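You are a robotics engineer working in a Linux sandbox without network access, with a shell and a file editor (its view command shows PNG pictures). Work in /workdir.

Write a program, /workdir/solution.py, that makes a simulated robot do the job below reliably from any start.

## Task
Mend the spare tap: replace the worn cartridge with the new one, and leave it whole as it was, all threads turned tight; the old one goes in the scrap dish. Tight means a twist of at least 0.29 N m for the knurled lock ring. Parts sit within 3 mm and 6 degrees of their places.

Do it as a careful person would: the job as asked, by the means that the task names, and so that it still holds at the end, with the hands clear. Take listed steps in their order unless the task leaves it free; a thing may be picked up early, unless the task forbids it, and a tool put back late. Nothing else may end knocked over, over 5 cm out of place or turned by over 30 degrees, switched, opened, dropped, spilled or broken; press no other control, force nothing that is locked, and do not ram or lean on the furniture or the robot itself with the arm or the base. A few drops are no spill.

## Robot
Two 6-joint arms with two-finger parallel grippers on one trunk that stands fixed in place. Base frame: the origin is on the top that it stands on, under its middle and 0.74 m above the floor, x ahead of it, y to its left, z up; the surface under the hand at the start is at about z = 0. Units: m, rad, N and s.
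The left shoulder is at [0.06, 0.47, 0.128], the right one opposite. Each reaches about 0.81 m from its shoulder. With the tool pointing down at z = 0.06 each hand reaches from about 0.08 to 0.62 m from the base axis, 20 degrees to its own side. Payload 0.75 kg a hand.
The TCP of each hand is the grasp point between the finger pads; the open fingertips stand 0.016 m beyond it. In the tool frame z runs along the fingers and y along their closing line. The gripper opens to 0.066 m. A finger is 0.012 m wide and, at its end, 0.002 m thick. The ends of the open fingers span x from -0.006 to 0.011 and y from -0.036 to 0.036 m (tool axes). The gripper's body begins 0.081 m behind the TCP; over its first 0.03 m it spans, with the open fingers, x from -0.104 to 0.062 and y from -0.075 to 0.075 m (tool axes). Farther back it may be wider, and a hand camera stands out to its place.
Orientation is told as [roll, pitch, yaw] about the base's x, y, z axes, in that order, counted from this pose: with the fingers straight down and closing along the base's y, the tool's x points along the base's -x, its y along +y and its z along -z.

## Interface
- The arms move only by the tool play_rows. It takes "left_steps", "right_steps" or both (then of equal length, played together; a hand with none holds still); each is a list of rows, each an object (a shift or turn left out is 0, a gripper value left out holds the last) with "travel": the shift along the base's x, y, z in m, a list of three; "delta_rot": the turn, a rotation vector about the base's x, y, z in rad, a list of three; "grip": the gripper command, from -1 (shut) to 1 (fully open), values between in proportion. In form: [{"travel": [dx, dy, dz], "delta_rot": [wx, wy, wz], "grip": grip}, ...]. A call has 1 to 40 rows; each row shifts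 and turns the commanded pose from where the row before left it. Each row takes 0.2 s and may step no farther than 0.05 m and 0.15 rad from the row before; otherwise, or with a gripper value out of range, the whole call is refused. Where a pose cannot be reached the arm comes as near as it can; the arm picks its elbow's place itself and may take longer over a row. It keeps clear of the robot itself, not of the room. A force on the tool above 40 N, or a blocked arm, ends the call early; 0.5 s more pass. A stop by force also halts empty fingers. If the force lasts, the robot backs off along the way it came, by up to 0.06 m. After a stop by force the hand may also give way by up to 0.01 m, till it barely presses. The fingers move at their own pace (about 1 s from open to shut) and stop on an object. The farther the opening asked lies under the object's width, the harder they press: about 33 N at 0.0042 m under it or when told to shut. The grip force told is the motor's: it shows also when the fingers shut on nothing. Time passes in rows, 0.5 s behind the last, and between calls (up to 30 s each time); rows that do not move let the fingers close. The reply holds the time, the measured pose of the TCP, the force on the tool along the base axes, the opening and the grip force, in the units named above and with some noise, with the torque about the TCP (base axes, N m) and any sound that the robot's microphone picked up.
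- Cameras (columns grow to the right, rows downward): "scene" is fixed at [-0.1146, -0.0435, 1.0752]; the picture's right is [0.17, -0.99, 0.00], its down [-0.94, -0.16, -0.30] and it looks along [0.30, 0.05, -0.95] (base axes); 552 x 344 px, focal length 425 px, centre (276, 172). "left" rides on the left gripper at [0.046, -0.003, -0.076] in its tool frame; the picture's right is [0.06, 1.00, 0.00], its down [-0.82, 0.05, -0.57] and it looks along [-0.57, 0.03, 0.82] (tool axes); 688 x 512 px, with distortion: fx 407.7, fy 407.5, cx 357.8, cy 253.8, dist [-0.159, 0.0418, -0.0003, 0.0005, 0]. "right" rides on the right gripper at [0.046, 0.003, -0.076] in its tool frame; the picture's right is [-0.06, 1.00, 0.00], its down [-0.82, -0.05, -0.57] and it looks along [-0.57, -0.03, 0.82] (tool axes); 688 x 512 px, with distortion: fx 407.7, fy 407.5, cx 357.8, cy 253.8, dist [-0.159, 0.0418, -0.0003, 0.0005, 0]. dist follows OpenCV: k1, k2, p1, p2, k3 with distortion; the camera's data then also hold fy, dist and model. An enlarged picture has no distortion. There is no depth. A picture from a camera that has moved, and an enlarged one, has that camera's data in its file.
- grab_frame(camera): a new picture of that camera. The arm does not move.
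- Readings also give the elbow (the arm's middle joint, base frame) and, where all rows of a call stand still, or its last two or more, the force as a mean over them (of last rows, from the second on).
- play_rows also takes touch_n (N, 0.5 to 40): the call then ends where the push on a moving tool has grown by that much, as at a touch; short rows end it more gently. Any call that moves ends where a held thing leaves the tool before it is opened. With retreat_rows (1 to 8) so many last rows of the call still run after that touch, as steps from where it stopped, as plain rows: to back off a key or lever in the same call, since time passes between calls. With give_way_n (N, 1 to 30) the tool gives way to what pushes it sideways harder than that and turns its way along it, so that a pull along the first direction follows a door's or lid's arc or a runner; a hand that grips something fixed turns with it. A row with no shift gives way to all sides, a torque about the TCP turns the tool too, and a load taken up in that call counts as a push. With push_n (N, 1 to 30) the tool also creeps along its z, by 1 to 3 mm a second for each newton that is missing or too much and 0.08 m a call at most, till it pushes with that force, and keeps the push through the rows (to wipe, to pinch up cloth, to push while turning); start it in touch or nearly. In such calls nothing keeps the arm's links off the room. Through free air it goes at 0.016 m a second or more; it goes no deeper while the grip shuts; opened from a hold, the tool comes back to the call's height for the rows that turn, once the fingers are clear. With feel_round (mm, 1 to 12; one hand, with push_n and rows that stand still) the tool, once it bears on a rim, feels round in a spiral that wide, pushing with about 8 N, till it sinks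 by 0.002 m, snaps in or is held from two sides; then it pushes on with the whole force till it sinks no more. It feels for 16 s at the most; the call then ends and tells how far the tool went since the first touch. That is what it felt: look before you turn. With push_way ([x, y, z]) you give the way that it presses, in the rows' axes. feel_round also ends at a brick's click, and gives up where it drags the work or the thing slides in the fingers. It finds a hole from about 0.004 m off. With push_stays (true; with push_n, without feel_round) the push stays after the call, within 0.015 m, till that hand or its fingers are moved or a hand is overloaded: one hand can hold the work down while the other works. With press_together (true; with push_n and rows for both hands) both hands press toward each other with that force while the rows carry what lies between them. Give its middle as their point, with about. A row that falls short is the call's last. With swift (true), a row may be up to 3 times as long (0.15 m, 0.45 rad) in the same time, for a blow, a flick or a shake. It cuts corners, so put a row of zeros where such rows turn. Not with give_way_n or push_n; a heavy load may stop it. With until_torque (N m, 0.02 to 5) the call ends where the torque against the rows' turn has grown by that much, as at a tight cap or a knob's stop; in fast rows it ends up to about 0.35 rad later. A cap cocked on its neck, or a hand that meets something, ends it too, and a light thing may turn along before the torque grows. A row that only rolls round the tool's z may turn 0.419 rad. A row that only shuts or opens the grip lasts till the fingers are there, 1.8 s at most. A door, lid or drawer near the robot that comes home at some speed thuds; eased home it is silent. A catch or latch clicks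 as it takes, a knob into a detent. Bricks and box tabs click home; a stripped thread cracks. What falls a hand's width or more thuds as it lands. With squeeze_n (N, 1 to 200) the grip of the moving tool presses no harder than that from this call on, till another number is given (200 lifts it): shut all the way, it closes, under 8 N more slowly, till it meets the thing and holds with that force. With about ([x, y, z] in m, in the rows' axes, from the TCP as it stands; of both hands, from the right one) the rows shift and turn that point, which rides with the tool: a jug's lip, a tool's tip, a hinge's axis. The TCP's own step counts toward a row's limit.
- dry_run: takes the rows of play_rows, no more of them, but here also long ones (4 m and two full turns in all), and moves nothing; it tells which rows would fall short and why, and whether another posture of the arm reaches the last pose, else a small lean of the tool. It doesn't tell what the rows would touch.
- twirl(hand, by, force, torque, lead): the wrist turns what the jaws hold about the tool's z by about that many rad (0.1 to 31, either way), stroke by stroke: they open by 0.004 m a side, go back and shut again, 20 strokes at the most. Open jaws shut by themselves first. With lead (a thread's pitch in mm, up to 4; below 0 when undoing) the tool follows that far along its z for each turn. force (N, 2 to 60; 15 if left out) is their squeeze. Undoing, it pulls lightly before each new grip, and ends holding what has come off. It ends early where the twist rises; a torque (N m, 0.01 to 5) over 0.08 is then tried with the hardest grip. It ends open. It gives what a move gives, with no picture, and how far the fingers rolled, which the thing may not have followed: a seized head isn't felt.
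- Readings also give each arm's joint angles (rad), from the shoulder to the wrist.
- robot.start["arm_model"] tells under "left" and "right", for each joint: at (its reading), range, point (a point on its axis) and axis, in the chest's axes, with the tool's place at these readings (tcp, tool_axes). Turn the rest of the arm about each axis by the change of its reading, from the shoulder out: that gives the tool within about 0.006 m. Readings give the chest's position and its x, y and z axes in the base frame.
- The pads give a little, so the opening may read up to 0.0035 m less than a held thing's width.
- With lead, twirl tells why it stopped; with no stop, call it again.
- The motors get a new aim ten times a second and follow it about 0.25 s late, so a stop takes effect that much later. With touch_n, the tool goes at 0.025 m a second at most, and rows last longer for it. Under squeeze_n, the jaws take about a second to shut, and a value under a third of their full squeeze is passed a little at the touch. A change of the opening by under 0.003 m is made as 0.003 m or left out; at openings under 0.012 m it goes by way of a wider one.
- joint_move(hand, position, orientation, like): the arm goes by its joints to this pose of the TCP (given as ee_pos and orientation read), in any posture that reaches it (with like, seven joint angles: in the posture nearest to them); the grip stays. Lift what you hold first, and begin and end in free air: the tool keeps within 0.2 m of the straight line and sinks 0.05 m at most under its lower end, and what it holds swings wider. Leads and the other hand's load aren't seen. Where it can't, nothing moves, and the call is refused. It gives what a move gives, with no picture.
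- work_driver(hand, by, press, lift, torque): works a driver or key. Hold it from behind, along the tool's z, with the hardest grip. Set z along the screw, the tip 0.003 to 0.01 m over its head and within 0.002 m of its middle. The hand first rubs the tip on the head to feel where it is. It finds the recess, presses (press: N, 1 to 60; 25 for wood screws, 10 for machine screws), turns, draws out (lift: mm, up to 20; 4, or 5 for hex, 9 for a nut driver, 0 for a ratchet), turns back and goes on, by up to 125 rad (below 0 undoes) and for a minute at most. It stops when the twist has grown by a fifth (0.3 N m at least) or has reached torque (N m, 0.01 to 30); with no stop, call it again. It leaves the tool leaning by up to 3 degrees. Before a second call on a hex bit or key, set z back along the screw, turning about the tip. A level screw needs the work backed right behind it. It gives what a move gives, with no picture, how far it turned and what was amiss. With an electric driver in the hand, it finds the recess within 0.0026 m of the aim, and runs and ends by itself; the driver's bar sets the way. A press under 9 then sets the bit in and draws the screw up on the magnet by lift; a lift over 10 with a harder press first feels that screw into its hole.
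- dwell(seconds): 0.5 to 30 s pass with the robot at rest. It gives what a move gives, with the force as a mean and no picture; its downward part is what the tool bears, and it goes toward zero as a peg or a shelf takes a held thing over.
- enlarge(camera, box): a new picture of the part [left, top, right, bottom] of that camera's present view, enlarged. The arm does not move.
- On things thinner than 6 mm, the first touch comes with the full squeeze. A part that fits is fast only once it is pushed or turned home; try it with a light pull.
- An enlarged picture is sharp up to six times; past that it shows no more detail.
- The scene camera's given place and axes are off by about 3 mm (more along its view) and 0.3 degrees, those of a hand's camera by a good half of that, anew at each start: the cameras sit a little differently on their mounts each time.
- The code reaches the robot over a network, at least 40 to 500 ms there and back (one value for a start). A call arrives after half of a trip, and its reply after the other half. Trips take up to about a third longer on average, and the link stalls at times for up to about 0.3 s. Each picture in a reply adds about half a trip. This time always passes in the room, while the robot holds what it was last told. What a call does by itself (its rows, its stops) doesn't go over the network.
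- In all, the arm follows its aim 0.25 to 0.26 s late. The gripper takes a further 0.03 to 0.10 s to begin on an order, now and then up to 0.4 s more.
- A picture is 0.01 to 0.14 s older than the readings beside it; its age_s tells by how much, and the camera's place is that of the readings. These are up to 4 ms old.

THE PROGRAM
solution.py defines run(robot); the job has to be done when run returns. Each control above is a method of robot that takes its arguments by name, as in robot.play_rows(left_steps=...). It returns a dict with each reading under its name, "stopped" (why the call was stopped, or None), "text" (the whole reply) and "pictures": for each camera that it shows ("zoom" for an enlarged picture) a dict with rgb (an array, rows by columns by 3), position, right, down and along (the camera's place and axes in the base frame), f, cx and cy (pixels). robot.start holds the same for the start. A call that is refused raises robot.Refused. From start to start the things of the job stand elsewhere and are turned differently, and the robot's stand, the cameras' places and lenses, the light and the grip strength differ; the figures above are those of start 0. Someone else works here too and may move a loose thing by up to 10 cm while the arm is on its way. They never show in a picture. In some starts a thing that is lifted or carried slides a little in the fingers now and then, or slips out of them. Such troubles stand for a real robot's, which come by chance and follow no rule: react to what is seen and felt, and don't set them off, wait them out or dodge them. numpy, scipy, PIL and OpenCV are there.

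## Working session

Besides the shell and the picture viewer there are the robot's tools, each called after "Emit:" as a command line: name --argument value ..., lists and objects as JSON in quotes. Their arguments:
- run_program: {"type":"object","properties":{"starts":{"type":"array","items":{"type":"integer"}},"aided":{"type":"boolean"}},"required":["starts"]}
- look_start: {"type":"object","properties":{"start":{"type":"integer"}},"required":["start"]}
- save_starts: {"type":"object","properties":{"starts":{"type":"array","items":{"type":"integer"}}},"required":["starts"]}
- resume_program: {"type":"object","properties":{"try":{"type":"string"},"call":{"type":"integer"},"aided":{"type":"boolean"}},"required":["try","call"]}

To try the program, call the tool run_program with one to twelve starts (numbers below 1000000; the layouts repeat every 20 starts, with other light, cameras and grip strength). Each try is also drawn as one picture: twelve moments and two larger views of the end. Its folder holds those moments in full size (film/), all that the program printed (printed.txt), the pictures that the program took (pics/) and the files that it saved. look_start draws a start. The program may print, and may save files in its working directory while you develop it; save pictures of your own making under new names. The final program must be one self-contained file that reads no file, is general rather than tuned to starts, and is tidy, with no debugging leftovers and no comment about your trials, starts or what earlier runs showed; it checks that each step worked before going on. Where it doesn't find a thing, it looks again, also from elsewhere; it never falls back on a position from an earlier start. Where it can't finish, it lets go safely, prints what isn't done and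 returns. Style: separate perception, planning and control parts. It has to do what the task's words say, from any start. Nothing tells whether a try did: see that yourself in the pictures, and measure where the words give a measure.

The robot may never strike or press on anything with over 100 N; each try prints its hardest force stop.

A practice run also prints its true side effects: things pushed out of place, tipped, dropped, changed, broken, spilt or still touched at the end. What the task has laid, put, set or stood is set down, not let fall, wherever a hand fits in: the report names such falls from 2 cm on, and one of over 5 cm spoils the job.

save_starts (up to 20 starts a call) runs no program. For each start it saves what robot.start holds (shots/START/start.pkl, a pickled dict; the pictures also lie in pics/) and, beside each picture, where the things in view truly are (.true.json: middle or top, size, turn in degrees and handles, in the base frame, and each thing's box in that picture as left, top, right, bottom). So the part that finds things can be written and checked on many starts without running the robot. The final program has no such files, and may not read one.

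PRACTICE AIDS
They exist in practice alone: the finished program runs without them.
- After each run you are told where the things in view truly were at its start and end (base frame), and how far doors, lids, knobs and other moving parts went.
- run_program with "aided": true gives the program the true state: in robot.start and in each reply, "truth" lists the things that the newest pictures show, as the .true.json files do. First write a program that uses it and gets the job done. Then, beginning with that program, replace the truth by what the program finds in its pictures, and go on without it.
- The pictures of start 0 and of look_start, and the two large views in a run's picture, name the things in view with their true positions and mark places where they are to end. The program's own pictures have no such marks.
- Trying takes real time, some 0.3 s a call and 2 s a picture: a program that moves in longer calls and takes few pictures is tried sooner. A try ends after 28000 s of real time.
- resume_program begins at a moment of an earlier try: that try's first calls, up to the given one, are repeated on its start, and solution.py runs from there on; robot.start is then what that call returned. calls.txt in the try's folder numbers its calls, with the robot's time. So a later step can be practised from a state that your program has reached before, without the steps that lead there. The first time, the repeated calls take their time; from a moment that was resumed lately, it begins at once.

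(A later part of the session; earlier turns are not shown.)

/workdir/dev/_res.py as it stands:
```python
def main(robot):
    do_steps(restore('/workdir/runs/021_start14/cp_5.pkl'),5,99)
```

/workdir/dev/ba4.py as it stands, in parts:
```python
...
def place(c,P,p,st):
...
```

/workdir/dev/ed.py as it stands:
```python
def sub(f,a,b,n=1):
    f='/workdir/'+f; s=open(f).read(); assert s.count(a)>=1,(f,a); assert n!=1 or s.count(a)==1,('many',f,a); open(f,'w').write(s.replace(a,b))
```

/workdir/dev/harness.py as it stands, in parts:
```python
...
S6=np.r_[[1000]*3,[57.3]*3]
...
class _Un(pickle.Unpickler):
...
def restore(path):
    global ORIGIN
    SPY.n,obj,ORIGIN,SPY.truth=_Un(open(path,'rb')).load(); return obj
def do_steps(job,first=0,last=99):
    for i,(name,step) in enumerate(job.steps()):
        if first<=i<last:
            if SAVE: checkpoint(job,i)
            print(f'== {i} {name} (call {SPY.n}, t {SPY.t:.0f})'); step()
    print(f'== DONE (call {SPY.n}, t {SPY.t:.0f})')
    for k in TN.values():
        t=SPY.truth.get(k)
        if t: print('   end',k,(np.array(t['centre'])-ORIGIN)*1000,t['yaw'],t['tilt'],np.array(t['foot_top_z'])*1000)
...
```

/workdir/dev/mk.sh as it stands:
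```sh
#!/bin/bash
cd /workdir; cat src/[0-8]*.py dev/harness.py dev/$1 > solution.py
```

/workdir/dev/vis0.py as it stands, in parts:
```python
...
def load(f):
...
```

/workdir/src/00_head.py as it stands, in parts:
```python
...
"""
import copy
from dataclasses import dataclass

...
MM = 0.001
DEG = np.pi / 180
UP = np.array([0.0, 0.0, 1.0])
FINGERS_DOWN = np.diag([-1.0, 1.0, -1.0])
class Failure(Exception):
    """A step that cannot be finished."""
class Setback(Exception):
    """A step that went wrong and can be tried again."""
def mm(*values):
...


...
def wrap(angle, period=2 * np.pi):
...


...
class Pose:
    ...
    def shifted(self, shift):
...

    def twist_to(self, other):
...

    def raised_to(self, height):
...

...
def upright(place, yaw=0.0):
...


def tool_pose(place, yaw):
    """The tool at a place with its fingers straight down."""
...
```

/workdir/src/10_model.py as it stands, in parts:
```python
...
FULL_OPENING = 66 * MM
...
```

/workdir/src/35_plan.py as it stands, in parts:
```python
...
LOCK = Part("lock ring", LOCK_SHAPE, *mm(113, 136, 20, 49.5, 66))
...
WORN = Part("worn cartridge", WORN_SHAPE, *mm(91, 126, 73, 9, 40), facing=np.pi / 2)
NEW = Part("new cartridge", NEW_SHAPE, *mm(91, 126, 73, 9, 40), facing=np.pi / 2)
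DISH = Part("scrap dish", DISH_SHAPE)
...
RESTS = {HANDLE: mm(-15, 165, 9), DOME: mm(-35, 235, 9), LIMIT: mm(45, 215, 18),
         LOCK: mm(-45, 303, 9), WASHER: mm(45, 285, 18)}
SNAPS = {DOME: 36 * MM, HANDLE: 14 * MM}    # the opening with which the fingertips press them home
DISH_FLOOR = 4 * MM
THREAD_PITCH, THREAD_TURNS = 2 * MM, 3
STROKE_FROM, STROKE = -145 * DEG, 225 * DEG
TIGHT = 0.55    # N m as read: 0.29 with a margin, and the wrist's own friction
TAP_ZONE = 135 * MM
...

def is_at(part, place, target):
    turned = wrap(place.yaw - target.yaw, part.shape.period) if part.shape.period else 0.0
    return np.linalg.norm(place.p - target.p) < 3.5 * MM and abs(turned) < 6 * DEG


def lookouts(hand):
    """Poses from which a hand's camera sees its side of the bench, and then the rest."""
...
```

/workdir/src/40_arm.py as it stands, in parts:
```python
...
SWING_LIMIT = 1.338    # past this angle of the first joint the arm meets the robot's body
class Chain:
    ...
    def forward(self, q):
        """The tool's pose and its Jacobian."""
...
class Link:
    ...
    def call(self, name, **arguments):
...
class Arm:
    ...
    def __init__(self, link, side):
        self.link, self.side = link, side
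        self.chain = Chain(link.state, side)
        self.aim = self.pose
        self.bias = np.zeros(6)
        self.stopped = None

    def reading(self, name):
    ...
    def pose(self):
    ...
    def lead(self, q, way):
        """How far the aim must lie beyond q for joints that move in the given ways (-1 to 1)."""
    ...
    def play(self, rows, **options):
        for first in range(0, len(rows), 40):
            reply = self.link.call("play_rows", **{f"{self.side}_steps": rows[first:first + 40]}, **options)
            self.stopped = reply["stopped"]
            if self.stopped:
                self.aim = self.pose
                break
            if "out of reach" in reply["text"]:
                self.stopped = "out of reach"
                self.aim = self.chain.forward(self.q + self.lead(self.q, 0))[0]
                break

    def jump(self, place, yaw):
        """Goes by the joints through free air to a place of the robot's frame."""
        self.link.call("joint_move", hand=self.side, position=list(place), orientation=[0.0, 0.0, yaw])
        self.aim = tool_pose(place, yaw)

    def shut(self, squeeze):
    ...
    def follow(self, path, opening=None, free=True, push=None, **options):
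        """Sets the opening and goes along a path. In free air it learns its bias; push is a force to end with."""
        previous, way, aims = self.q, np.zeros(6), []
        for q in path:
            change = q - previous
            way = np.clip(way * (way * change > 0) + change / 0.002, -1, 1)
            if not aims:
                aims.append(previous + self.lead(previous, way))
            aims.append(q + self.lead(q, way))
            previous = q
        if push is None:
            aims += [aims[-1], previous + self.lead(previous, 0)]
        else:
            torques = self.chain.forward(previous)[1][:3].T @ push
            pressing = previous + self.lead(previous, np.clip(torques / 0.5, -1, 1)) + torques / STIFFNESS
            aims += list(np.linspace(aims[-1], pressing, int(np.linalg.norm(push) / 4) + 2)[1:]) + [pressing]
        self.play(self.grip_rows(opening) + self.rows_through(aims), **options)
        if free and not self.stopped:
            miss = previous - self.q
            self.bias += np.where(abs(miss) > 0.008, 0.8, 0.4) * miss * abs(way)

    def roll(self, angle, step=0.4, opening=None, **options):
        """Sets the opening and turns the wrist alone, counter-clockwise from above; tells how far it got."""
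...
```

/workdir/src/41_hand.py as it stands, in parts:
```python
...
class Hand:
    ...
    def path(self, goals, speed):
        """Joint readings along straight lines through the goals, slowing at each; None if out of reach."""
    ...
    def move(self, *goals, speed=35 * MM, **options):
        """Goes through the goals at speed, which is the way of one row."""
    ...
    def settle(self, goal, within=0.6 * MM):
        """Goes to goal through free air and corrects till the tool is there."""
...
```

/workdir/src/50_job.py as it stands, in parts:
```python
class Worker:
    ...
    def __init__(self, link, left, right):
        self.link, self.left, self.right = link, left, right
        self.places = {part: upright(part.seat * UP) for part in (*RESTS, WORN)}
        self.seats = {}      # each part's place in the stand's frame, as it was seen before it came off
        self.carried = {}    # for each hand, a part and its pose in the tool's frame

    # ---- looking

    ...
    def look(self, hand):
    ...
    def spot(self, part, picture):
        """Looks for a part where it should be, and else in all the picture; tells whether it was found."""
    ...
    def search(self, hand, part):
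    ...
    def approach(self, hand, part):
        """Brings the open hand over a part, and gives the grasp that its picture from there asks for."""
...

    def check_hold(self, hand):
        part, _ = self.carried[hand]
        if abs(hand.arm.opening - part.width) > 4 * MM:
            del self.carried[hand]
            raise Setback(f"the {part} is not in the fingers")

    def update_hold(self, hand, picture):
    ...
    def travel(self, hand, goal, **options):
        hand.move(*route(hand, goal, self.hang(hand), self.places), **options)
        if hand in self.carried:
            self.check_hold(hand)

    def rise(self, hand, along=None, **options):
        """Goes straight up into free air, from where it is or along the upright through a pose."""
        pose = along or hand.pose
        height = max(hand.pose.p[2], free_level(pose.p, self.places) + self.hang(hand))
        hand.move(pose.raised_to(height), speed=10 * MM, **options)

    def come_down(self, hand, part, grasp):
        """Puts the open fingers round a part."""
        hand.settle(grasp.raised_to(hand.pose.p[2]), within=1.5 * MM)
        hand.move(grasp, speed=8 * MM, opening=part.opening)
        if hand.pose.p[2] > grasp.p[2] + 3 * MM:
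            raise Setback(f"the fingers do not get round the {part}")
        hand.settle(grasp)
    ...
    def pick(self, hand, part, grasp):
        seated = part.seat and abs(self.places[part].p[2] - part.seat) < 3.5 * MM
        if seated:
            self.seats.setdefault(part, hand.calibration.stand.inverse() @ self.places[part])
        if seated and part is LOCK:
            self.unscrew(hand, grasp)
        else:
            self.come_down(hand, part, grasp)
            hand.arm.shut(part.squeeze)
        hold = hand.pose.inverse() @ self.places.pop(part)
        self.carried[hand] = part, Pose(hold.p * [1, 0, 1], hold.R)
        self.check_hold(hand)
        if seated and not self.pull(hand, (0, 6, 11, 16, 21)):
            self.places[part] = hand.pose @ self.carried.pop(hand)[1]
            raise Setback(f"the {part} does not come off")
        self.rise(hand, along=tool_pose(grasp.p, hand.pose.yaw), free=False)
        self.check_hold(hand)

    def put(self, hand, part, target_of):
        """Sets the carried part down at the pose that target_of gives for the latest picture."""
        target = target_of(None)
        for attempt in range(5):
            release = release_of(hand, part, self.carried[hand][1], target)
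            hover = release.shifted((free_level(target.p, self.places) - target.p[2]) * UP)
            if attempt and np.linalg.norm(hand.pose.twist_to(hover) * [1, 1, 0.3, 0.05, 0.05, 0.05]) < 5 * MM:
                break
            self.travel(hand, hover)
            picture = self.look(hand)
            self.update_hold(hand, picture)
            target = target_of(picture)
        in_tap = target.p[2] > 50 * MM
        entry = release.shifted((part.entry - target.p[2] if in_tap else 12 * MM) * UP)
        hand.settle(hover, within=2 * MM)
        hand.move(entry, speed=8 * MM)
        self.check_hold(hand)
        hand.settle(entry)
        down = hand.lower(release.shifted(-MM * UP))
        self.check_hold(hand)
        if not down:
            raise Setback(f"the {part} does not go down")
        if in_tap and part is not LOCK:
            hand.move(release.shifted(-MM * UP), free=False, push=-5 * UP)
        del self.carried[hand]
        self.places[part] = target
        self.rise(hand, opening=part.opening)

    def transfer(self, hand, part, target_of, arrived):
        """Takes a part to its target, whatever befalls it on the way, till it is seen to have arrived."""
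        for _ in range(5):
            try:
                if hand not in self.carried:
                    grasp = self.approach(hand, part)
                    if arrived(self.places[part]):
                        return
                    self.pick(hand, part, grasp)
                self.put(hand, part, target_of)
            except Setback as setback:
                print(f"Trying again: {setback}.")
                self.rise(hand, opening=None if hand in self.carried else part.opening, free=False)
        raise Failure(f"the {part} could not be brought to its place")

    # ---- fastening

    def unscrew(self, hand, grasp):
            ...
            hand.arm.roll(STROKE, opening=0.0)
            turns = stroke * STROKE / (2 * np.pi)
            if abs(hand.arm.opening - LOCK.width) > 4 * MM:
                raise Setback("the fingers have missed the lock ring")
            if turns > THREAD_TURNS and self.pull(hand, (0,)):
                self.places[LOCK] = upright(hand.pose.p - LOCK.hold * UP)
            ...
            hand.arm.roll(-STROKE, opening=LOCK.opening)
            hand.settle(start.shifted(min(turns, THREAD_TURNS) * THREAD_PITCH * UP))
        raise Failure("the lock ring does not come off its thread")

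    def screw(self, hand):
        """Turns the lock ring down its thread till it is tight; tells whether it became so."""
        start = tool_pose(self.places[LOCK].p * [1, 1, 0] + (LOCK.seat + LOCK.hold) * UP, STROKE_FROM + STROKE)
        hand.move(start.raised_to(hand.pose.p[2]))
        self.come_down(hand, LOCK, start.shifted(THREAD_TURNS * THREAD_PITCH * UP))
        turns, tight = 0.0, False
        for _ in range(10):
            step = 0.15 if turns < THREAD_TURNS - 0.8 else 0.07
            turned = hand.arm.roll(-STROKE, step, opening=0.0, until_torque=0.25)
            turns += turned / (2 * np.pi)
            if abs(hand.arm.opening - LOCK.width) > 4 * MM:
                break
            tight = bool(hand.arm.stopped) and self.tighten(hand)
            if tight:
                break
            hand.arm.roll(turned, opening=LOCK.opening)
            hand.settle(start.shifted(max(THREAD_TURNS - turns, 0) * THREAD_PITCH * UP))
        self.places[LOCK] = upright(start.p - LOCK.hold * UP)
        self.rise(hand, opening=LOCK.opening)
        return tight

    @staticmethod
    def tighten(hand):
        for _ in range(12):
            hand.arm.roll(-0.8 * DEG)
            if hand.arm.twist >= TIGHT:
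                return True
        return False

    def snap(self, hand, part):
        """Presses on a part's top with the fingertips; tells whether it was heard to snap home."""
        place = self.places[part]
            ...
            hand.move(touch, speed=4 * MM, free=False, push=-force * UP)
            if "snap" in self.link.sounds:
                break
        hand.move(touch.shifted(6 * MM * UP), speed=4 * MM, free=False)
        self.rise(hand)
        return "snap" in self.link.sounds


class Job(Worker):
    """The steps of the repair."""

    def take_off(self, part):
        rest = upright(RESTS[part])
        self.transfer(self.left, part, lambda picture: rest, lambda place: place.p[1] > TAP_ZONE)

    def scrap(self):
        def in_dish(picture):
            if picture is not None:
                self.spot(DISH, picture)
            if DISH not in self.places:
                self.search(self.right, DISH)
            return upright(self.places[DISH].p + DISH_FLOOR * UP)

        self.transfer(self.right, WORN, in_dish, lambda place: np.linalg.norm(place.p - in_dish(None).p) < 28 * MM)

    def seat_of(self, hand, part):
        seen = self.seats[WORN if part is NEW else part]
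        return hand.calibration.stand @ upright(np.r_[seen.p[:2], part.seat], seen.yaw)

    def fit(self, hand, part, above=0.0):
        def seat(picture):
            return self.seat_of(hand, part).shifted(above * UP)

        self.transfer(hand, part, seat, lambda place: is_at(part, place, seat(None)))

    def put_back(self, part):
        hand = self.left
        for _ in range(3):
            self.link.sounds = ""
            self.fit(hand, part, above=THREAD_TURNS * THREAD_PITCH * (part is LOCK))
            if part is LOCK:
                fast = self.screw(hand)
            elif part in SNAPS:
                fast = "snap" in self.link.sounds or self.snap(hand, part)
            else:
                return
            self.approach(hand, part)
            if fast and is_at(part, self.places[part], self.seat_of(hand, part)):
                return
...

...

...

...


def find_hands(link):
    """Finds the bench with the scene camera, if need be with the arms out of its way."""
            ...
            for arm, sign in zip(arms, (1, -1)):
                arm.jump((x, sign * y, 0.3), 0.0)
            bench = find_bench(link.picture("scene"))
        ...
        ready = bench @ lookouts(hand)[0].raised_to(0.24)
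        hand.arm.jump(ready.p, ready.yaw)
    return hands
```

```bash
cd /workdir; cat runs/023*/notes.txt
```

```text
settled 10 p [185.6 -26.1 224. ] aim-p [-0.3  2.1 17.6] aim-q-lead [-0.0, -0.12, -0.13, -0.0, 0.1, 0.05] F [ 1. -4. -0.]
dwell 11 p [185.7 -26.  224.3] aim-p [-0.4  2.  17.3] aim-q-lead [0.01, -0.07, -0.15, 0.0, 0.1, 0.06] F [ 1. -3.  0.]
stop 12 p [186.9 -28.2 219. ] aim-p [0. 0. 0.] aim-q-lead [0.09, 1.54, 0.44, -0.12, -0.02, 0.02] F [  7. -23.   9.]
dwell 13 p [186.6 -28.  219.2] aim-p [ 0.3 -0.2 -0.2] aim-q-lead [0.05, 1.64, 0.27, -0.1, 0.06, 0.0] F [  5. -20.   6.]
zero rows 14 p [186.5 -27.9 219.4] aim-p [ 0.4 -0.3 -0.4] aim-q-lead [0.04, 1.7, 0.17, -0.1, 0.13, -0.0] F [  5. -18.   5.]
    roll 15 6 -> 6 T -0.05 F [  2. -10.   1.] w 66.0
roll 15 p [187.1 -27.6 219.5] aim-p [-0.2 -0.6 -0.5] aim-q-lead [-0.06, 1.76, 0.14, 0.33, 0.17, 0.05] F [  2. -10.   1.]
dwell 16 p [187.1 -27.5 220.2] aim-p [-0.2 -0.7 -1.2] aim-q-lead [-0.05, 1.84, 0.13, 0.34, 0.15, -0.03] F [ 3. -8.  1.]
up30 17 p [186.  -25.  263.6] aim-p [  0.9  -3.2 -14.6] aim-q-lead [-0.14, 3.02, 0.64, 0.43, -0.09, -0.01] F [ -5.  21. -12.]
down30 18 p [186.7 -27.9 220.2] aim-p [ 0.2 -0.3 -1.2] aim-q-lead [-0.13, 1.41, 0.86, 0.41, -0.42, -0.18] F [  6. -24.   8.]
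up30 19 p [185.5 -23.7 264.9] aim-p [  1.4  -4.5 -15.9] aim-q-lead [-0.16, 3.35, 0.31, 0.45, -0.12, -0.01] F [ -5.  21. -13.]
down30 20 p [186.7 -28.  218.4] aim-p [ 0.2 -0.2  0.6] aim-q-lead [-0.14, 1.46, 0.44, 0.4, -0.11, -0.13] F [  6. -23.   9.]
away 21 p [183.8   7.3 279.3] aim-p [ 0.8 -0.1 -6. ] aim-q-lead [0.51, 1.15, 1.95, -1.48, -1.03, -0.15] F [  4. -15.  10.]
back 22 p [184.6 -20.5 256.5] aim-p [  0.6  -2.9 -11.6] aim-q-lead [0.68, 2.23, 1.35, -1.63, -0.9, 0.01] F [ 0.  2. -0.]
[-0.8  4.9 26.8 -3.   0.8  0.2]
jm 23 p [186.1 -23.4 243.5] aim-p [-0.9 -0.   1.4] aim-q-lead [0.19, 1.42, 0.26, -0.17, 0.09, -0.07] F [ 2. -5.  8.]
away 24 p [186.5   4.2 256.7] aim-p [-1.9  3.  16.6] aim-q-lead [0.19, 0.08, -0.62, -0.09, 0.61, -0.06] F [  5. -18.   9.]
back 25 p [186.5 -23.9 230.7] aim-p [-1.3  0.5 14.2] aim-q-lead [0.18, 0.35, -0.31, -0.05, -0.02, 0.06] F [-5. 14. -8.]
[ 1.   1.6  1.5 -0.   0.   0.1]
```

```bash
cd /workdir; cat > dev/e17.py <<'E'
def main(robot):
    job=restore('/workdir/runs/021_start14/cp_1.pkl'); h=job.left; a=h.arm
    def st(tag):
        print(tag,SPY.n,'t',SPY.t,'p',a.pose.p*1000,'aim-p',(a.aim.p-a.pose.p)*1000,np.degrees(a.pose.twist_to(a.aim)[3:]),'F',np.round(a.reading('wrist_force')))
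    def ud(n=3):
        for s in (1,-1):
            a.play([{'travel':[0,0,s*0.03/n]} for _ in range(n)]); a.aim=a.aim.shifted(mm(0,0,30*s)); st('  ud%d'%s)
            job.link.call('dwell',seconds=2); st('  dwell')
    g=tool_pose(mm(20,0,230),-1.57)
    h.move(g); h.settle(g); st('settled')
    ud(); ud(10)
    h.move(g); h.settle(g); st('settled')
    job.link.call('play_rows',left_steps=[{'delta_rot':list(-a.aim.R[:,2]*0.1)}]*6,until_torque=0.02); a.aim=a.pose; st('stop')
    job.link.call('dwell',seconds=2); st('dwell')
    job.link.call('dwell',seconds=6); st('dwell')
    ud(); ud(10)
    job.link.call('play_rows',left_steps=[{'delta_rot':list(a.aim.R[:,2]*0.1)}]*6,until_torque=0.02); a.aim=a.pose; st('stop')
    ud(10)
E
dev/mk.sh e17.py
```

```text
(no output)
```

Emit:
resume_program --try "021_start14" --call 6

```text
start 14: the program ran to its end; ended at 102 s after 32 calls; force stops 0; side effects: none; picture: runs/024_start14/film.png
truly, at the start (base frame, m): new cartridge middle [0.218, -0.205, 0.047], turned -60.0 degrees; cover dome middle [0.173, -0.02, 0.129], turned -90.0 degrees; tap handle middle [0.14, -0.02, 0.168], turned -90.0 degrees; scrap dish inside top [0.118, -0.295, 0.013], turned -90.0 degrees; yellow t-shirt middle [0.319, -0.557, 0.037], its own corners (two of the hem, then the upper outer ends) [[0.323, -0.636, 0.006], [0.315, -0.564, 0.006], [0.417, -0.508, 0.006], [0.242, -0.612, 0.006]], the middle of its top edge [0.342, -0.473, 0.01], 21% lying open; washing basket middle [0.328, -0.56, 0.04], turned 0.0 degrees; scrap dish middle [0.118, -0.295, 0.022], turned -90.0 degrees; trap leaflet middle [0.617, 0.412, 0.133], turned -90.0 degrees
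truly, at the end (base frame, m): new cartridge middle [0.218, -0.205, 0.047], turned -60.0 degrees; cover dome middle [0.173, -0.02, 0.129], turned -90.0 degrees; tap handle middle [0.14, -0.02, 0.168], turned -90.0 degrees; scrap dish inside top [0.118, -0.295, 0.013], turned -90.0 degrees; tap stand middle [0.181, -0.047, 0.065], turned -90.0 degrees; tap parts board middle [0.158, -0.02, 0.01], turned -90.0 degrees; scrap dish middle [0.118, -0.295, 0.022], turned -90.0 degrees; tap leaflet middle [0.39, 0.066, 0.133], turned -88.0 degrees; yellow t-shirt middle [0.319, -0.557, 0.037], its own corners (two of the hem, then the upper outer ends) [[0.323, -0.636, 0.006], [0.315, -0.564, 0.006], [0.417, -0.508, 0.006], [0.242, -0.612, 0.006]], the middle of its top edge [0.342, -0.473, 0.01], 21% lying open; washing basket middle [0.328, -0.56, 0.04], turned 0.0 degrees; filter leaflet middle [0.617, -0.02, 0.133], turned -90.0 degrees
```

```bash
cd /workdir; cat runs/024*/notes.txt
```

```text
settled 10 t 22.5 p [185.1 -25.1 228.4] aim-p [ 0.3  1.4 15.2] [-1.9 -0.5  0.1] F [-2.  6. -5.]
  ud1 11 t 24.1 p [185.6 -24.  263.5] aim-p [-0.2  0.3 10.1] [-1.5 -0.1  0.2] F [ -5.  19. -10.]
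  dwell 12 t 27.0 p [185.7 -24.4 265.2] aim-p [-0.3  0.7  8.4] [-1.1  0.   0. ] F [-4. 14. -8.]
  ud-1 13 t 28.7 p [185.9 -28.6 221.2] aim-p [-0.5  4.9 22.4] [-2.6 -0.6 -0.1] F [  7. -23.   8.]
  dwell 14 t 31.6 p [185.7 -28.2 221.2] aim-p [-0.3  4.5 22.4] [-2.7 -0.5 -0.1] F [  6. -21.   6.]
  ud1 15 t 34.8 p [185.4 -23.9 266.6] aim-p [0.  0.2 7. ] [-1.   0.1  0. ] F [ -6.  18. -10.]
  dwell 16 t 37.7 p [185.5 -24.4 266.8] aim-p [-0.1  0.7  6.8] [-1.1  0.1  0.1] F [-3. 15. -7.]
  ud-1 17 t 40.8 p [185.6 -28.2 221.2] aim-p [-0.2  4.5 22.4] [-2.6 -0.6  0. ] F [  6. -24.  10.]
  dwell 18 t 43.7 p [185.6 -27.9 221.5] aim-p [-0.2  4.2 22.1] [-2.6 -0.6  0. ] F [  5. -20.   7.]
settled 22 t 52.6 p [186.3 -26.3 229. ] aim-p [-1.   2.1 13.2] [-1.6 -0.3  0. ] F [  4. -14.   7.]
stop 23 t 55.2 p [186.2 -26.9 226.5] aim-p [0. 0. 0.] [0. 0. 0.] F [ 1. -1. -0.]
dwell 24 t 58.1 p [186.2 -26.8 226.8] aim-p [ 0.  -0.1 -0.3] [0. 0. 0.] F [ 0. -2. -1.]
dwell 25 t 65.0 p [186.1 -26.5 227.3] aim-p [ 0.1 -0.4 -0.8] [ 0.1 -0.1  0. ] F [-1. -1.  0.]
  ud1 26 t 66.7 p [185.8 -24.7 263.2] aim-p [ 0.4 -2.2 -6.7] [ 0.7  0.2 -0.1] F [ -5.  18. -10.]
  dwell 27 t 69.7 p [185.9 -25.2 264.2] aim-p [ 0.3 -1.7 -7.7] [ 0.8  0.3 -0.1] F [-4. 16. -8.]
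  ud-1 28 t 71.5 p [186.4 -28.5 219.6] aim-p [-0.2  1.6  6.9] [-0.8 -0.4 -0.4] F [  7. -24.   9.]
  dwell 29 t 74.4 p [186.2 -28.  219.4] aim-p [0.  1.1 7.1] [-0.9 -0.5 -0.4] F [  5. -20.   8.]
  ud1 30 t 77.4 p [186.  -24.9 264.6] aim-p [ 0.2 -2.  -8.1] [ 0.8  0.3 -0.2] F [ -4.  20. -10.]
  dwell 31 t 80.4 p [185.9 -25.2 265.1] aim-p [ 0.3 -1.7 -8.6] [ 0.8  0.3 -0.2] F [-4. 16. -8.]
  ud-1 32 t 83.4 p [186.1 -28.6 219.4] aim-p [0.1 1.7 7.1] [-0.8 -0.4 -0.4] F [  6. -24.  10.]
  dwell 33 t 86.3 p [185.9 -28.2 219.4] aim-p [0.3 1.3 7.1] [-0.9 -0.5 -0.4] F [  5. -21.   7.]
stop 34 t 89.4 p [184.4 -27.2 224.7] aim-p [0. 0. 0.] [0. 0. 0.] F [ 2. -9.  3.]
  ud1 35 t 92.3 p [184.1 -25.4 264.9] aim-p [  0.3  -1.8 -10.2] [1.3 0.4 0.3] F [-6. 16. -9.]
  dwell 36 t 95.3 p [184.2 -25.6 265.9] aim-p [  0.2  -1.6 -11.2] [1.5 0.4 0.3] F [-4. 14. -6.]
  ud-1 37 t 98.4 p [184.5 -28.2 220. ] aim-p [-0.1  1.   4.7] [-0.4 -0.3  0.1] F [  6. -25.   9.]
  dwell 38 t 101.3 p [184.6 -27.8 220.1] aim-p [-0.2  0.6  4.6] [-0.2 -0.3  0. ] F [  6. -20.   8.]
```

```bash
cd /workdir; cat > dev/e17.py <<'E'
def main(robot):
    job=restore('/workdir/runs/021_start14/cp_1.pkl'); h=job.left; a=h.arm
    def go(p,tag=''):
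        g=tool_pose(mm(*p),-1.57); path=h.path([g],35*MM); a.follow(path,free=False)
        print(tag,p,SPY.n,'miss',g.twist_to(h.pose)*S6,'dq',np.degrees(a.q-path[-1]).round(2).tolist())
    g=tool_pose(mm(20,0,230),-1.57)
    def tour():
        for p in ((20,30,230),(20,0,230),(20,130,230),(20,280,120),(20,130,230),(20,0,230)): go(p)
    h.move(g); h.settle(g); tour()
    job.link.call('play_rows',left_steps=[{'delta_rot':list(-a.aim.R[:,2]*0.1)}]*6,until_torque=0.02); a.aim=a.pose
    print('stop',np.degrees(a.lead(a.q,0)).round(2).tolist()); a.bias-=a.lead(a.q,0); tour()
    job.link.call('joint_move',hand='left',position=list(a.aim.p),orientation=list(Rotation.from_matrix(a.aim.R@FINGERS_DOWN).as_euler('xyz')),like=a.reading('joint angles')); print('jm'); tour()
E
dev/mk.sh e17.py
```

```text
(no output)
```

Emit:
resume_program --try "021_start14" --call 6

```text
start 14: the program ran to its end; ended at 85 s after 24 calls; force stops 0; side effects: none; picture: runs/025_start14/film.png
truly, at the start (base frame, m): new cartridge middle [0.218, -0.205, 0.047], turned -60.0 degrees; cover dome middle [0.173, -0.02, 0.129], turned -90.0 degrees; tap handle middle [0.14, -0.02, 0.168], turned -90.0 degrees; scrap dish inside top [0.118, -0.295, 0.013], turned -90.0 degrees; yellow t-shirt middle [0.319, -0.557, 0.037], its own corners (two of the hem, then the upper outer ends) [[0.323, -0.636, 0.006], [0.315, -0.564, 0.006], [0.417, -0.508, 0.006], [0.242, -0.612, 0.006]], the middle of its top edge [0.342, -0.473, 0.01], 21% lying open; washing basket middle [0.328, -0.56, 0.04], turned 0.0 degrees; scrap dish middle [0.118, -0.295, 0.022], turned -90.0 degrees; trap leaflet middle [0.617, 0.412, 0.133], turned -90.0 degrees
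truly, at the end (base frame, m): new cartridge middle [0.218, -0.205, 0.047], turned -60.0 degrees; cover dome middle [0.173, -0.02, 0.129], turned -90.0 degrees; tap handle middle [0.14, -0.02, 0.168], turned -90.0 degrees; scrap dish inside top [0.118, -0.295, 0.013], turned -90.0 degrees; tap stand middle [0.181, -0.047, 0.065], turned -90.0 degrees; tap parts board middle [0.158, -0.02, 0.01], turned -90.0 degrees; scrap dish middle [0.118, -0.295, 0.022], turned -90.0 degrees; tap leaflet middle [0.39, 0.066, 0.133], turned -88.0 degrees; yellow t-shirt middle [0.319, -0.557, 0.037], its own corners (two of the hem, then the upper outer ends) [[0.323, -0.636, 0.006], [0.315, -0.564, 0.006], [0.417, -0.508, 0.006], [0.242, -0.612, 0.006]], the middle of its top edge [0.342, -0.473, 0.01], 21% lying open; washing basket middle [0.328, -0.56, 0.04], turned 0.0 degrees; filter leaflet middle [0.617, -0.02, 0.133], turned -90.0 degrees
```

```bash
cd /workdir; cat runs/025*/notes.txt
```

```text
 (20, 30, 230) 11 miss [-0.6 -0.2  0.2 -0.1  0.1  0.2] dq [0.03, -0.02, 0.0, 0.11, -0.03, 0.21]
 (20, 0, 230) 12 miss [ 1.4 -0.4 -0.7 -0.   0.1  0. ] dq [-0.17, 0.2, -0.22, 0.06, 0.02, -0.15]
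 (20, 130, 230) 13 miss [ 0.6 -0.9 -0.1 -0.2 -0.  -0.1] dq [-0.04, 0.1, -0.11, 0.01, -0.16, -0.16]
 (20, 280, 120) 14 miss [-0.1  0.  -0.5 -0.2  0.1 -0.2] dq [-0.09, -0.04, 0.14, 0.14, -0.2, -0.36]
 (20, 130, 230) 15 miss [ 0.6  0.9 -1.2  0.4 -0.1  0.1] dq [-0.02, 0.1, 0.09, -0.2, 0.15, 0.09]
 (20, 0, 230) 16 miss [ 0.6 -0.2 -0.7  0.2  0.1 -0.1] dq [-0.07, 0.35, -0.48, 0.03, 0.35, -0.15]
stop [-0.05, -1.53, -0.21, 0.05, -0.06, -0.0]
 (20, 30, 230) 18 miss [-0.   0.9  5.5 -0.6  1.3  0.3] dq [-0.61, -0.22, -0.7, 1.41, 0.66, -0.03]
 (20, 0, 230) 19 miss [ 0.1  0.9  6.2 -0.5  1.3  0.2] dq [-0.6, 0.18, -1.54, 1.49, 1.23, -0.01]
 (20, 130, 230) 20 miss [ 1.1  0.4  7.9 -0.7  1.4  0.4] dq [-0.97, -0.08, -1.4, 1.51, 1.33, -0.54]
 (20, 280, 120) 21 miss [-0.9  5.  11.8 -0.7  1.6  0.4] dq [-1.89, -1.67, -0.96, 1.88, 2.93, -2.15]
 (20, 130, 230) 22 miss [ 0.   1.7  7.7 -0.4  1.5  0.5] dq [-0.88, -0.22, -1.18, 1.51, 1.5, -0.37]
 (20, 0, 230) 23 miss [ 0.9 -0.   6.3 -0.7  1.3  0.5] dq [-0.65, 0.38, -1.9, 1.46, 1.2, 0.25]
jm
 (20, 30, 230) 25 miss [ -0.3  -2.4 -15.9   1.9   0.6  -0.2] dq [0.08, 1.76, 0.24, 0.06, -0.04, -0.1]
 (20, 0, 230) 26 miss [  0.4  -1.5 -15.    1.8   0.5   0.2] dq [-0.01, 1.57, 0.23, 0.03, 0.12, 0.15]
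 (20, 130, 230) 27 miss [  0.   -0.5 -11.6   1.8   0.6  -0.1] dq [0.05, 1.37, 0.47, -0.05, 0.02, -0.06]
 (20, 280, 120) 28 miss [-1.4  1.8 -8.1  1.6  1.  -0.1] dq [0.08, 1.56, 0.31, -0.02, 0.0, 0.03]
 (20, 130, 230) 29 miss [  0.9   0.8 -11.8   1.9   0.7  -0.1] dq [-0.17, 1.31, 0.61, 0.0, 0.11, -0.23]
 (20, 0, 230) 30 miss [  0.6  -0.5 -13.7   1.8   0.5   0. ] dq [-0.07, 1.3, 0.45, 0.04, 0.14, -0.05]
```

```bash
cd /workdir; python3 - <<'E'
import sys; sys.path.insert(0,'/workdir/dev')
from ed import sub
sub('src/40_arm.py','''            self.stopped = reply["stopped"]
            if self.stopped:
                self.aim = self.pose
                break
            if "out of reach" in reply["text"]:
                self.stopped = "out of reach"
                self.aim = self.chain.forward(self.q + self.lead(self.q, 0))[0]
                break

    def jump(self, place, yaw):
        """Goes by the joints through free air to a place of the robot's frame."""
        self.link.call("joint_move", hand=self.side, position=list(place), orientation=[0.0, 0.0, yaw])
        self.aim = tool_pose(place, yaw)
''','''            self.stopped = bool(reply["stopped"]) or "out of reach" in reply["text"]
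            if self.stopped:
                self.aim, self.adrift = self.chain.forward(self.q + self.lead(self.q, 0))[0], True
                break

    def jump(self, pose):
        """Goes by the joints through free air to a pose of the robot's frame."""
        angles = Rotation.from_matrix(pose.R @ FINGERS_DOWN).as_euler("xyz")
        self.link.call("joint_move", hand=self.side, position=list(pose.p), orientation=list(angles),
                       like=self.reading("joint angles"))
        self.aim, self.adrift = pose, False

    def regain_aim(self):
        """After a stop the commanded pose is known only roughly; in free air this sets it anew."""
        if self.adrift:
            q = self.q + self.lead(self.q, 0)
            self.jump(self.chain.forward(np.r_[min(q[0], SWING_LIMIT), q[1:]])[0])
''')
sub('src/40_arm.py',"        self.stopped = None\n","        self.stopped = self.adrift = False\n")
sub('src/40_arm.py',"        if free and not self.stopped:","        if free and not self.adrift:")
s=open('/workdir/src/50_job.py').read()
a=s.index('    def transfer(self'); b=s.index('    # ---- fastening')
s=s[:a]+'''    def transfer(self, hand, part, target_of, arrived):
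        """Tells whether a part is seen to have arrived; if not, it is taken to its target."""
        if hand not in self.carried:
            grasp = self.approach(hand, part)
            if arrived(self.places[part]):
                return True
            self.pick(hand, part, grasp)
        self.put(hand, part, target_of)
        return False

'''+s[b:]
a=s.index('    def screw(self'); b=s.index('    def snap(self')
s=s[:a]+'''    def screw(self, hand):
        """Turns the lock ring down its thread till it stops, and tightens it."""
        seated = tool_pose(self.places[LOCK].p + LOCK.hold * UP, STROKE_FROM + STROKE).raised_to(LOCK.seat + LOCK.hold)
        gap = np.clip(self.places[LOCK].p[2] - LOCK.seat, 0, THREAD_LENGTH)
        hand.move(seated.raised_to(hand.pose.p[2]))
        self.come_down(hand, LOCK, seated.shifted(gap * UP))
        for _ in range(8):
            step = 0.15 if gap > THREAD_PITCH else 0.07
            turned = hand.arm.roll(-STROKE, step, opening=0.0, until_torque=0.35)
            gap = max(gap - turned / (2 * np.pi) * THREAD_PITCH, 0)
            self.check_width(hand, LOCK)
            if hand.arm.stopped:
                self.tighten(hand)
                break
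            hand.arm.roll(turned, opening=LOCK.opening)
            hand.settle(seated.shifted(gap * UP), within=1.2 * MM)
        self.places[LOCK] = upright(seated.p + (gap - LOCK.hold) * UP)
        self.rise(hand, opening=LOCK.opening)

    def tighten(self, hand):
        for _ in range(7):
            hand.arm.roll(-0.8 * DEG)
            if hand.arm.twist >= TIGHT:
                self.fast.add(LOCK)
                return

'''+s[b:]
a=s.index('class Job(Worker)'); b=s.index('def find_hands')
s=s[:a]+'''class Job(Worker):
    """The steps of the repair. Each tells whether it is seen to be done, and else works toward that."""

    def take_off(self, hand, part):
        rest = upright(RESTS[part])
        return self.transfer(hand, part, lambda picture: rest, lambda place: place.p[1] > TAP_ZONE)

    def scrap(self, hand, part):
        def in_dish(picture):
            if picture is not None:
                self.spot(DISH, picture)
            if DISH not in self.places:
                self.search(hand, DISH)
            return upright(self.places[DISH].p + DISH_FLOOR * UP)

        return self.transfer(hand, part, in_dish, lambda place: np.linalg.norm(place.p - in_dish(None).p) < 28 * MM)

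    def fit(self, hand, part):
        def seat(above):
            seen = self.seats[WORN if part is NEW else part]
            return hand.calibration.stand @ upright(np.r_[seen.p[:2], part.seat + above], seen.yaw)

        loose = THREAD_LENGTH if part is LOCK and part not in self.fast else 0.0
        if not self.transfer(hand, part, lambda picture: seat(loose), lambda place: is_at(part, place, seat(0), loose)):
            return False
        if part in self.fast or part not in (LOCK, *SNAPS):
            return True
        if part is LOCK:
            self.screw(hand)
        else:
            self.snap(hand, part)
        return False

    def get_ready(self, hand, *parts):
        """Calibrates a hand from the end of the board inward, and looks out for parts on the way."""
        for pose in lookouts(hand)[:2]:
            self.travel(hand, pose)
            picture = self.look(hand)
            for part in parts:
                if part not in self.places:
                    self.spot(part, picture)
        return hand.fitted

    def stand_by(self, hand):
        self.travel(hand, lookouts(hand)[0])
        return True

    def steps(self):
        """What is to be done, each with its method, its hand and its parts."""
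        return [("find the tap", self.get_ready, self.left),
                *((f"take off the {part}", self.take_off, self.left, part) for part in RESTS),
                ("find the new cartridge and the dish", self.get_ready, self.right, NEW, DISH),
                ("put the worn cartridge in the scrap dish", self.scrap, self.right, WORN),
                ("fit the new cartridge", self.fit, self.right, NEW),
                ("take the right hand away", self.stand_by, self.right),
                *((f"put back the {part}", self.fit, self.left, part) for part in reversed(RESTS)),
                ("take the left hand away", self.stand_by, self.left)]

    def do(self, step, hand, *parts):
        for _ in range(8):
            try:
                if step(hand, *parts):
                    return
            except Setback as setback:
                print(f"Trying again: {setback}.")
                self.back_off(hand)
        raise Failure("it went wrong again and again")


'''+s[b:]
open('/workdir/src/50_job.py','w').write(s)
J='src/50_job.py'
sub(J,'arm.jump((x, sign * y, 0.3), 0.0)','arm.jump(tool_pose((x, sign * y, 0.3), 0.0))')
sub(J,'hand.arm.jump(ready.p, ready.yaw)','hand.arm.jump(tool_pose(ready.p, ready.yaw))')
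sub(J,'''        hand.move(pose.raised_to(height), speed=10 * MM, **options)
''','''        hand.move(pose.raised_to(height), speed=10 * MM, **options)
        hand.arm.regain_aim()

    def back_off(self, hand):
        opening = None if hand in self.carried else min(hand.arm.opening + 18 * MM, FULL_OPENING)
        with contextlib.suppress(Setback):
            self.rise(hand, opening=opening, free=False)
''')
sub('src/00_head.py','import copy\n','import contextlib\nimport copy\n')
sub(J,'''        self.carried = {}    # for each hand, a part and its pose in the tool's frame
''','''        self.carried = {}    # for each hand, a part and its pose in the tool's frame
        self.fast = set()    # the parts that were snapped home or turned tight
''')
sub(J,'''    def check_hold(self, hand):
        part, _ = self.carried[hand]
        if abs(hand.arm.opening - part.width) > 4 * MM:
            del self.carried[hand]
            raise Setback(f"the {part} is not in the fingers")
''','''    def check_width(self, hand, part):
        if abs(hand.arm.opening - part.width) > 4 * MM:
            self.carried.pop(hand, None)
            raise Setback(f"the {part} is not in the fingers")
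''')
sub(J,'''        if hand in self.carried:
            self.check_hold(hand)
''','''        if hand in self.carried:
            self.check_width(hand, self.carried[hand][0])
''')
sub(J,'self.check_hold(hand)','self.check_width(hand, part)',0)
sub(J,'''            if abs(hand.arm.opening - LOCK.width) > 4 * MM:
                raise Setback("the fingers have missed the lock ring")
''','''            self.check_width(hand, LOCK)
''')
sub(J,'''            turns = stroke * STROKE / (2 * np.pi)
''','''            gap = stroke * STROKE / (2 * np.pi) * THREAD_PITCH
''')
sub(J,'if turns > THREAD_TURNS and','if gap > THREAD_LENGTH and')
sub(J,'hand.settle(start.shifted(min(turns, THREAD_TURNS) * THREAD_PITCH * UP))','hand.settle(start.shifted(min(gap, THREAD_LENGTH) * UP), within=1.2 * MM)')
sub(J,'''        if seated:
            self.seats''','''        self.fast.discard(part)
        if seated:
            self.seats''')
sub(J,'''        """Presses on a part's top with the fingertips; tells whether it was heard to snap home."""''','''        """Presses on a part's top with the fingertips till it is heard to snap home."""''')
sub(J,'''            if "snap" in self.link.sounds:
                break
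''','''            if self.listen(part):
                break
''')
sub(J,'''        self.rise(hand)
        return "snap" in self.link.sounds
''','''        self.rise(hand)

    def listen(self, part):
        """Notes and tells whether a part has snapped home since the sounds were cleared."""
        if "snap" in self.link.sounds:
            self.fast.add(part)
        return part in self.fast
''')
sub(J,'''        hand.settle(entry)
        down =''','''        hand.settle(entry)
        self.link.sounds = ""
        down =''')
sub(J,'''        del self.carried[hand]
        self.places[part] = target
''','''        self.listen(part)
        del self.carried[hand]
        self.places[part] = target
''')
sub('src/35_plan.py','THREAD_PITCH, THREAD_TURNS = 2 * MM, 3','THREAD_PITCH, THREAD_LENGTH = 2 * MM, 6 * MM')
sub('src/35_plan.py','''def is_at(part, place, target):
    turned = wrap(place.yaw - target.yaw, part.shape.period) if part.shape.period else 0.0
    return np.linalg.norm(place.p - target.p) < 3.5 * MM and abs(turned) < 6 * DEG
''','''def is_at(part, place, target, loose):
    """Whether a part is at its target, or up to loose above it."""
    miss = place.p - target.p
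    miss[2] -= np.clip(miss[2], 0, loose)
    turned = wrap(place.yaw - target.yaw, part.shape.period) if part.shape.period else 0.0
    return np.linalg.norm(miss) < 3.5 * MM and abs(turned) < 6 * DEG
''')
H='dev/harness.py'
sub(H,"for i,(name,step) in enumerate(job.steps()):","for i,(name,*step) in enumerate(job.steps()):")
sub(H,"t {SPY.t:.0f})'); step()","t {SPY.t:.0f})'); job.do(*step)")
sub(H,"SPY.truth=_Un(open(path,'rb')).load(); return obj","""SPY.truth=_Un(open(path,'rb')).load()
    obj.__dict__.setdefault('fast',set())
    for h in (obj.left,obj.right): h.arm.__dict__.setdefault('adrift',False)
    return obj""")
E
echo "def main(robot):
    do_steps(restore('/workdir/runs/022_start14/cp_10.pkl'),11)" > dev/_res.py; dev/mk.sh _res.py; head -3 runs/022_start14/calls.txt; tail -3 runs/022_start14/calls.txt
```

```text
1 2.8 s joint_move
2 4.8 s joint_move
3 7.6 s play_rows
226 568.2 s play_rows
227 570.2 s play_rows
228 571.5 s play_rows
```

Emit:
resume_program --try "022_start14" --call 178 --aided true

```text
start 14: the program ran to its end; ended at 665 s after 69 calls; force stops 0; side effects: none; picture: runs/026_start14/film.png
truly, at the start (base frame, m): new cartridge middle [0.218, -0.205, 0.047], turned -60.0 degrees; cover dome middle [0.173, -0.02, 0.129], turned -90.0 degrees; tap handle middle [0.14, -0.02, 0.168], turned -90.0 degrees; scrap dish inside top [0.118, -0.295, 0.013], turned -90.0 degrees; yellow t-shirt middle [0.319, -0.557, 0.037], its own corners (two of the hem, then the upper outer ends) [[0.323, -0.636, 0.006], [0.315, -0.564, 0.006], [0.417, -0.508, 0.006], [0.242, -0.612, 0.006]], the middle of its top edge [0.342, -0.473, 0.01], 21% lying open; washing basket middle [0.328, -0.56, 0.04], turned 0.0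 degrees; scrap dish middle [0.118, -0.295, 0.022], turned -90.0 degrees; trap leaflet middle [0.617, 0.412, 0.133], turned -90.0 degrees
truly, at the end (base frame, m): new cartridge middle [0.162, -0.007, 0.128], turned -92.0 degrees; knurled lock ring middle [0.162, -0.007, 0.123], turned 109.0 degrees; cover dome middle [0.137, 0.217, 0.029], turned -90.0 degrees; tap handle middle [0.123, 0.149, 0.025], turned -91.0 degrees; worn cartridge middle [0.117, -0.291, 0.051], turned -91.0 degrees; scrap dish inside top [0.117, -0.292, 0.013], turned -90.0 degrees; scrap dish middle [0.117, -0.292, 0.022], turned -90.0 degrees; tap stand middle [0.169, -0.034, 0.065], turned -91.0 degrees; tap parts board middle [0.157, -0.018, 0.01], turned -90.0 degrees; tap leaflet middle [0.39, 0.066, 0.133], turned -88.0 degrees; yellow t-shirt middle [0.319, -0.557, 0.037], its own corners (two of the hem, then the upper outer ends) [[0.323, -0.636, 0.006], [0.315, -0.564, 0.006], [0.417, -0.508, 0.006], [0.242, -0.612, 0.006]], the middle of its top edge [0.342, -0.473, 0.01], 21% lying open; washing basket middle [0.328, -0.56, 0.04], turned 0.0 degrees
```

```bash
cd /workdir; cat runs/026*/notes.txt
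```

```text
== 11 put back the lock ring (call 178, t 0)
  look 180 l at [-44 302  72] 93 0.85 inn [-0.6 -0.5 -0.3] st [ 0.  -2.   0.1]
    near lock ring 0.83 113 [-44.7 302.1   8.9] err [ 0.3 -0.9 -0.6] (yaw -120)
  look 186 l at [  1  -2 195] 88 0.91 inn [ 0.  -0.3  0.4] st [ 0.1 -1.7  0.1]
    held lock ring 0.85 94 [  1.2  -1.4 176. ] err [ 0.2 -1.4  0.5] (yaw -121) slide [ 0.8  0.2 -0.8 -0.4  0.6  0. ]
    lower True calls 187-189 miss [ 0.3 -0.3  1.3 -0.2  0.7 -0.1] F [  2. -14.   6.]
  look 191 l at [  1  -2 192] 126 0.91 inn [-0.   0.2  0.1] st [ 0.  -1.3  0.1]
    near lock ring 0.82 97 [ -0.1  -1.4 118.9] err [-0.1 -0.4  0.4] (yaw -120)
    roll 197 -225 -> 225 T 0.05 F [ 2. -6.  0.] w 49.6
    roll 202 -225 -> 224 T 0.06 F [-1.  1. -0.] w 49.0
    roll 207 -225 -> 224 T 0.03 F [-2.  6.  0.] w 50.0
    roll 212 -225 -> 224 T 0.03 F [ 1. -5.  5.] w 48.6
    roll 218 -225 -> 223 T 0.57 F [-4.  9. -1.] w 48.6
  MOVED 223 tap stand [-12.  14.   0.] -1.0
  MOVED 223 tap parts board [-1.  2.  0.] 0.0
  MOVED 223 scrap dish [-1.  3.  0.] 0.0
  ! 223 stopped in row 32 (left hand): the held thing left the tool; the commanded pose is now the measured one
    roll 223 -225 -> 117 T -0.02 F [-0. -3.  2.] w 0.0
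Trying again: the lock ring is not in the fingers.
  look 227 l at [  2   0 189] 114 0.87 inn [ 1.2 -1.3  0.3] st [-9.6 10.8 -1.3]
    near lock ring 0.23 27 [  2.6   4.  119. ] err [13.6 -9.   6.5] (yaw -161)
    anywhere lock ring 0.38 44 [ -59.7 -254.2    9.6] err [ -48.7 -267.2 -102.9] (yaw -161)
  look 229 l at [ 23 324 192] 252 0.95 inn [ 1.  -0.3 -0.1] st [-9.3 10.1 -1.3]
    anywhere lock ring 0.58 36 [-31.1 243.8   9.3] err [ -20.1  230.8 -103.2] (yaw -161)
  look 231 l at [-30 244  75] 90 0.97 inn [-0.2 -0.2 -0.4] st [-9.3 10.1 -1.4]
    near lock ring 0.48 26 [-34.2 243.1   9.4] err [ -23.2  230.1 -103.1] (yaw -161)
    anywhere lock ring 0.49 26 [-34.2 243.2  10.2] err [ -23.2  230.2 -102.3] (yaw -161)
  look 233 l at [ 20 326 191] 249 0.99 inn [-0.1  0.4  0.2] st [-9.2 10.  -1.4]
    anywhere lock ring 0.59 36 [-29.8 243.    9.4] err [ -18.8  230.  -103.1] (yaw -161)
  look 235 l at [-29 242  74] 90 0.99 inn [ 0.2 -0.3 -0.1] st [-9.2 10.1 -1.4]
    near lock ring 0.53 28 [-33.9 242.9   9.5] err [ -22.9  229.9 -103. ] (yaw -161)
    anywhere lock ring 0.53 28 [-33.9 243.   10.2] err [ -22.9  230.  -102.3] (yaw -161)
  look 237 l at [ 20 325 191] 251 0.99 inn [ 0.1  0.5 -0.1] st [-9.2 10.  -1.4]
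    anywhere lock ring 0.60 37 [-29.6 243.    9.7] err [ -18.6  230.  -102.8] (yaw -161)
  look 239 l at [-29 244  73] 89 0.99 inn [ 0.1 -0.6  0.3] st [-9.2 10.1 -1.4]
    near lock ring 0.50 27 [-33.9 243.2   9.7] err [ -22.9  230.2 -102.8] (yaw -161)
    anywhere lock ring 0.50 27 [-34.  243.2  10. ] err [ -23.   230.2 -102.5] (yaw -161)
  look 241 l at [ 19 325 191] 251 0.99 inn [-0.3  0.5 -0.2] st [-9.2 10.  -1.4]
    anywhere lock ring 0.59 36 [-30.  243.    9.3] err [ -19.   230.  -103.2] (yaw -161)
  look 243 l at [-29 243  74] 89 0.99 inn [ 0.3 -0.5  0.1] st [-9.3 10.1 -1.4]
    near lock ring 0.49 26 [-33.8 243.    9.3] err [ -22.8  230.  -103.2] (yaw -161)
    anywhere lock ring 0.49 26 [-33.8 243.1  10.1] err [ -22.8  230.1 -102.4] (yaw -161)
  look 245 l at [ 20 325 191] 249 0.99 inn [ 0.   0.4 -0.3] st [-9.2 10.  -1.4]
    anywhere lock ring 0.59 36 [-29.8 242.9   9.4] err [ -18.8  229.9 -103.1] (yaw -161)
  look 247 l at [-31 244  73] 90 1.00 inn [-0.2 -0.4  0.3] st [-9.3 10.1 -1.4]
    near lock ring 0.49 26 [-34.1 243.1   9.5] err [ -23.1  230.1 -103. ] (yaw -161)
    anywhere lock ring 0.48 26 [-34.1 243.1  10. ] err [ -23.1  230.1 -102.5] (yaw -161)
Traceback (most recent call last):
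  File "solution.py", line 1617, in run
    try: main(SPY)
         ~~~~^^^^^
  File "solution.py", line 1621, in main
    do_steps(restore('/workdir/runs/022_start14/cp_10.pkl'),11)
    ~~~~~~~~^^^^^^^^^^^^^^^^^^^^^^^^^^^^^^^^^^^^^^^^^^^^^^^^^^^
  File "solution.py", line 1602, in do_steps
    print(f'== {i} {name} (call {SPY.n}, t {SPY.t:.0f})'); job.do(*step)
                                                           ~~~~~~^^^^^^^
  File "solution.py", line 1467, in do
    if step(hand, *parts):
       ~~~~^^^^^^^^^^^^^^
  File "solution.py", line 1429, in fit
    if not self.transfer(hand, part, lambda picture: seat(loose), lambda place: is_at(part, place, seat(0), loose)):
           ~~~~~~~~~~~~~^^^^^^^^^^^^^^^^^^^^^^^^^^^^^^^^^^^^^^^^^^^^^^^^^^^^^^^^^^^^^^^^^^^^^^^^^^^^^^^^^^^^^^^^^^^
  File "solution.py", line 1334, in transfer
    grasp = self.approach(hand, part)
  File "solution.py", line 1227, in approach
    raise Failure(f"the {part} does not stay where it is seen")
<run_path>.Failure: the lock ring does not stay where it is seen
```

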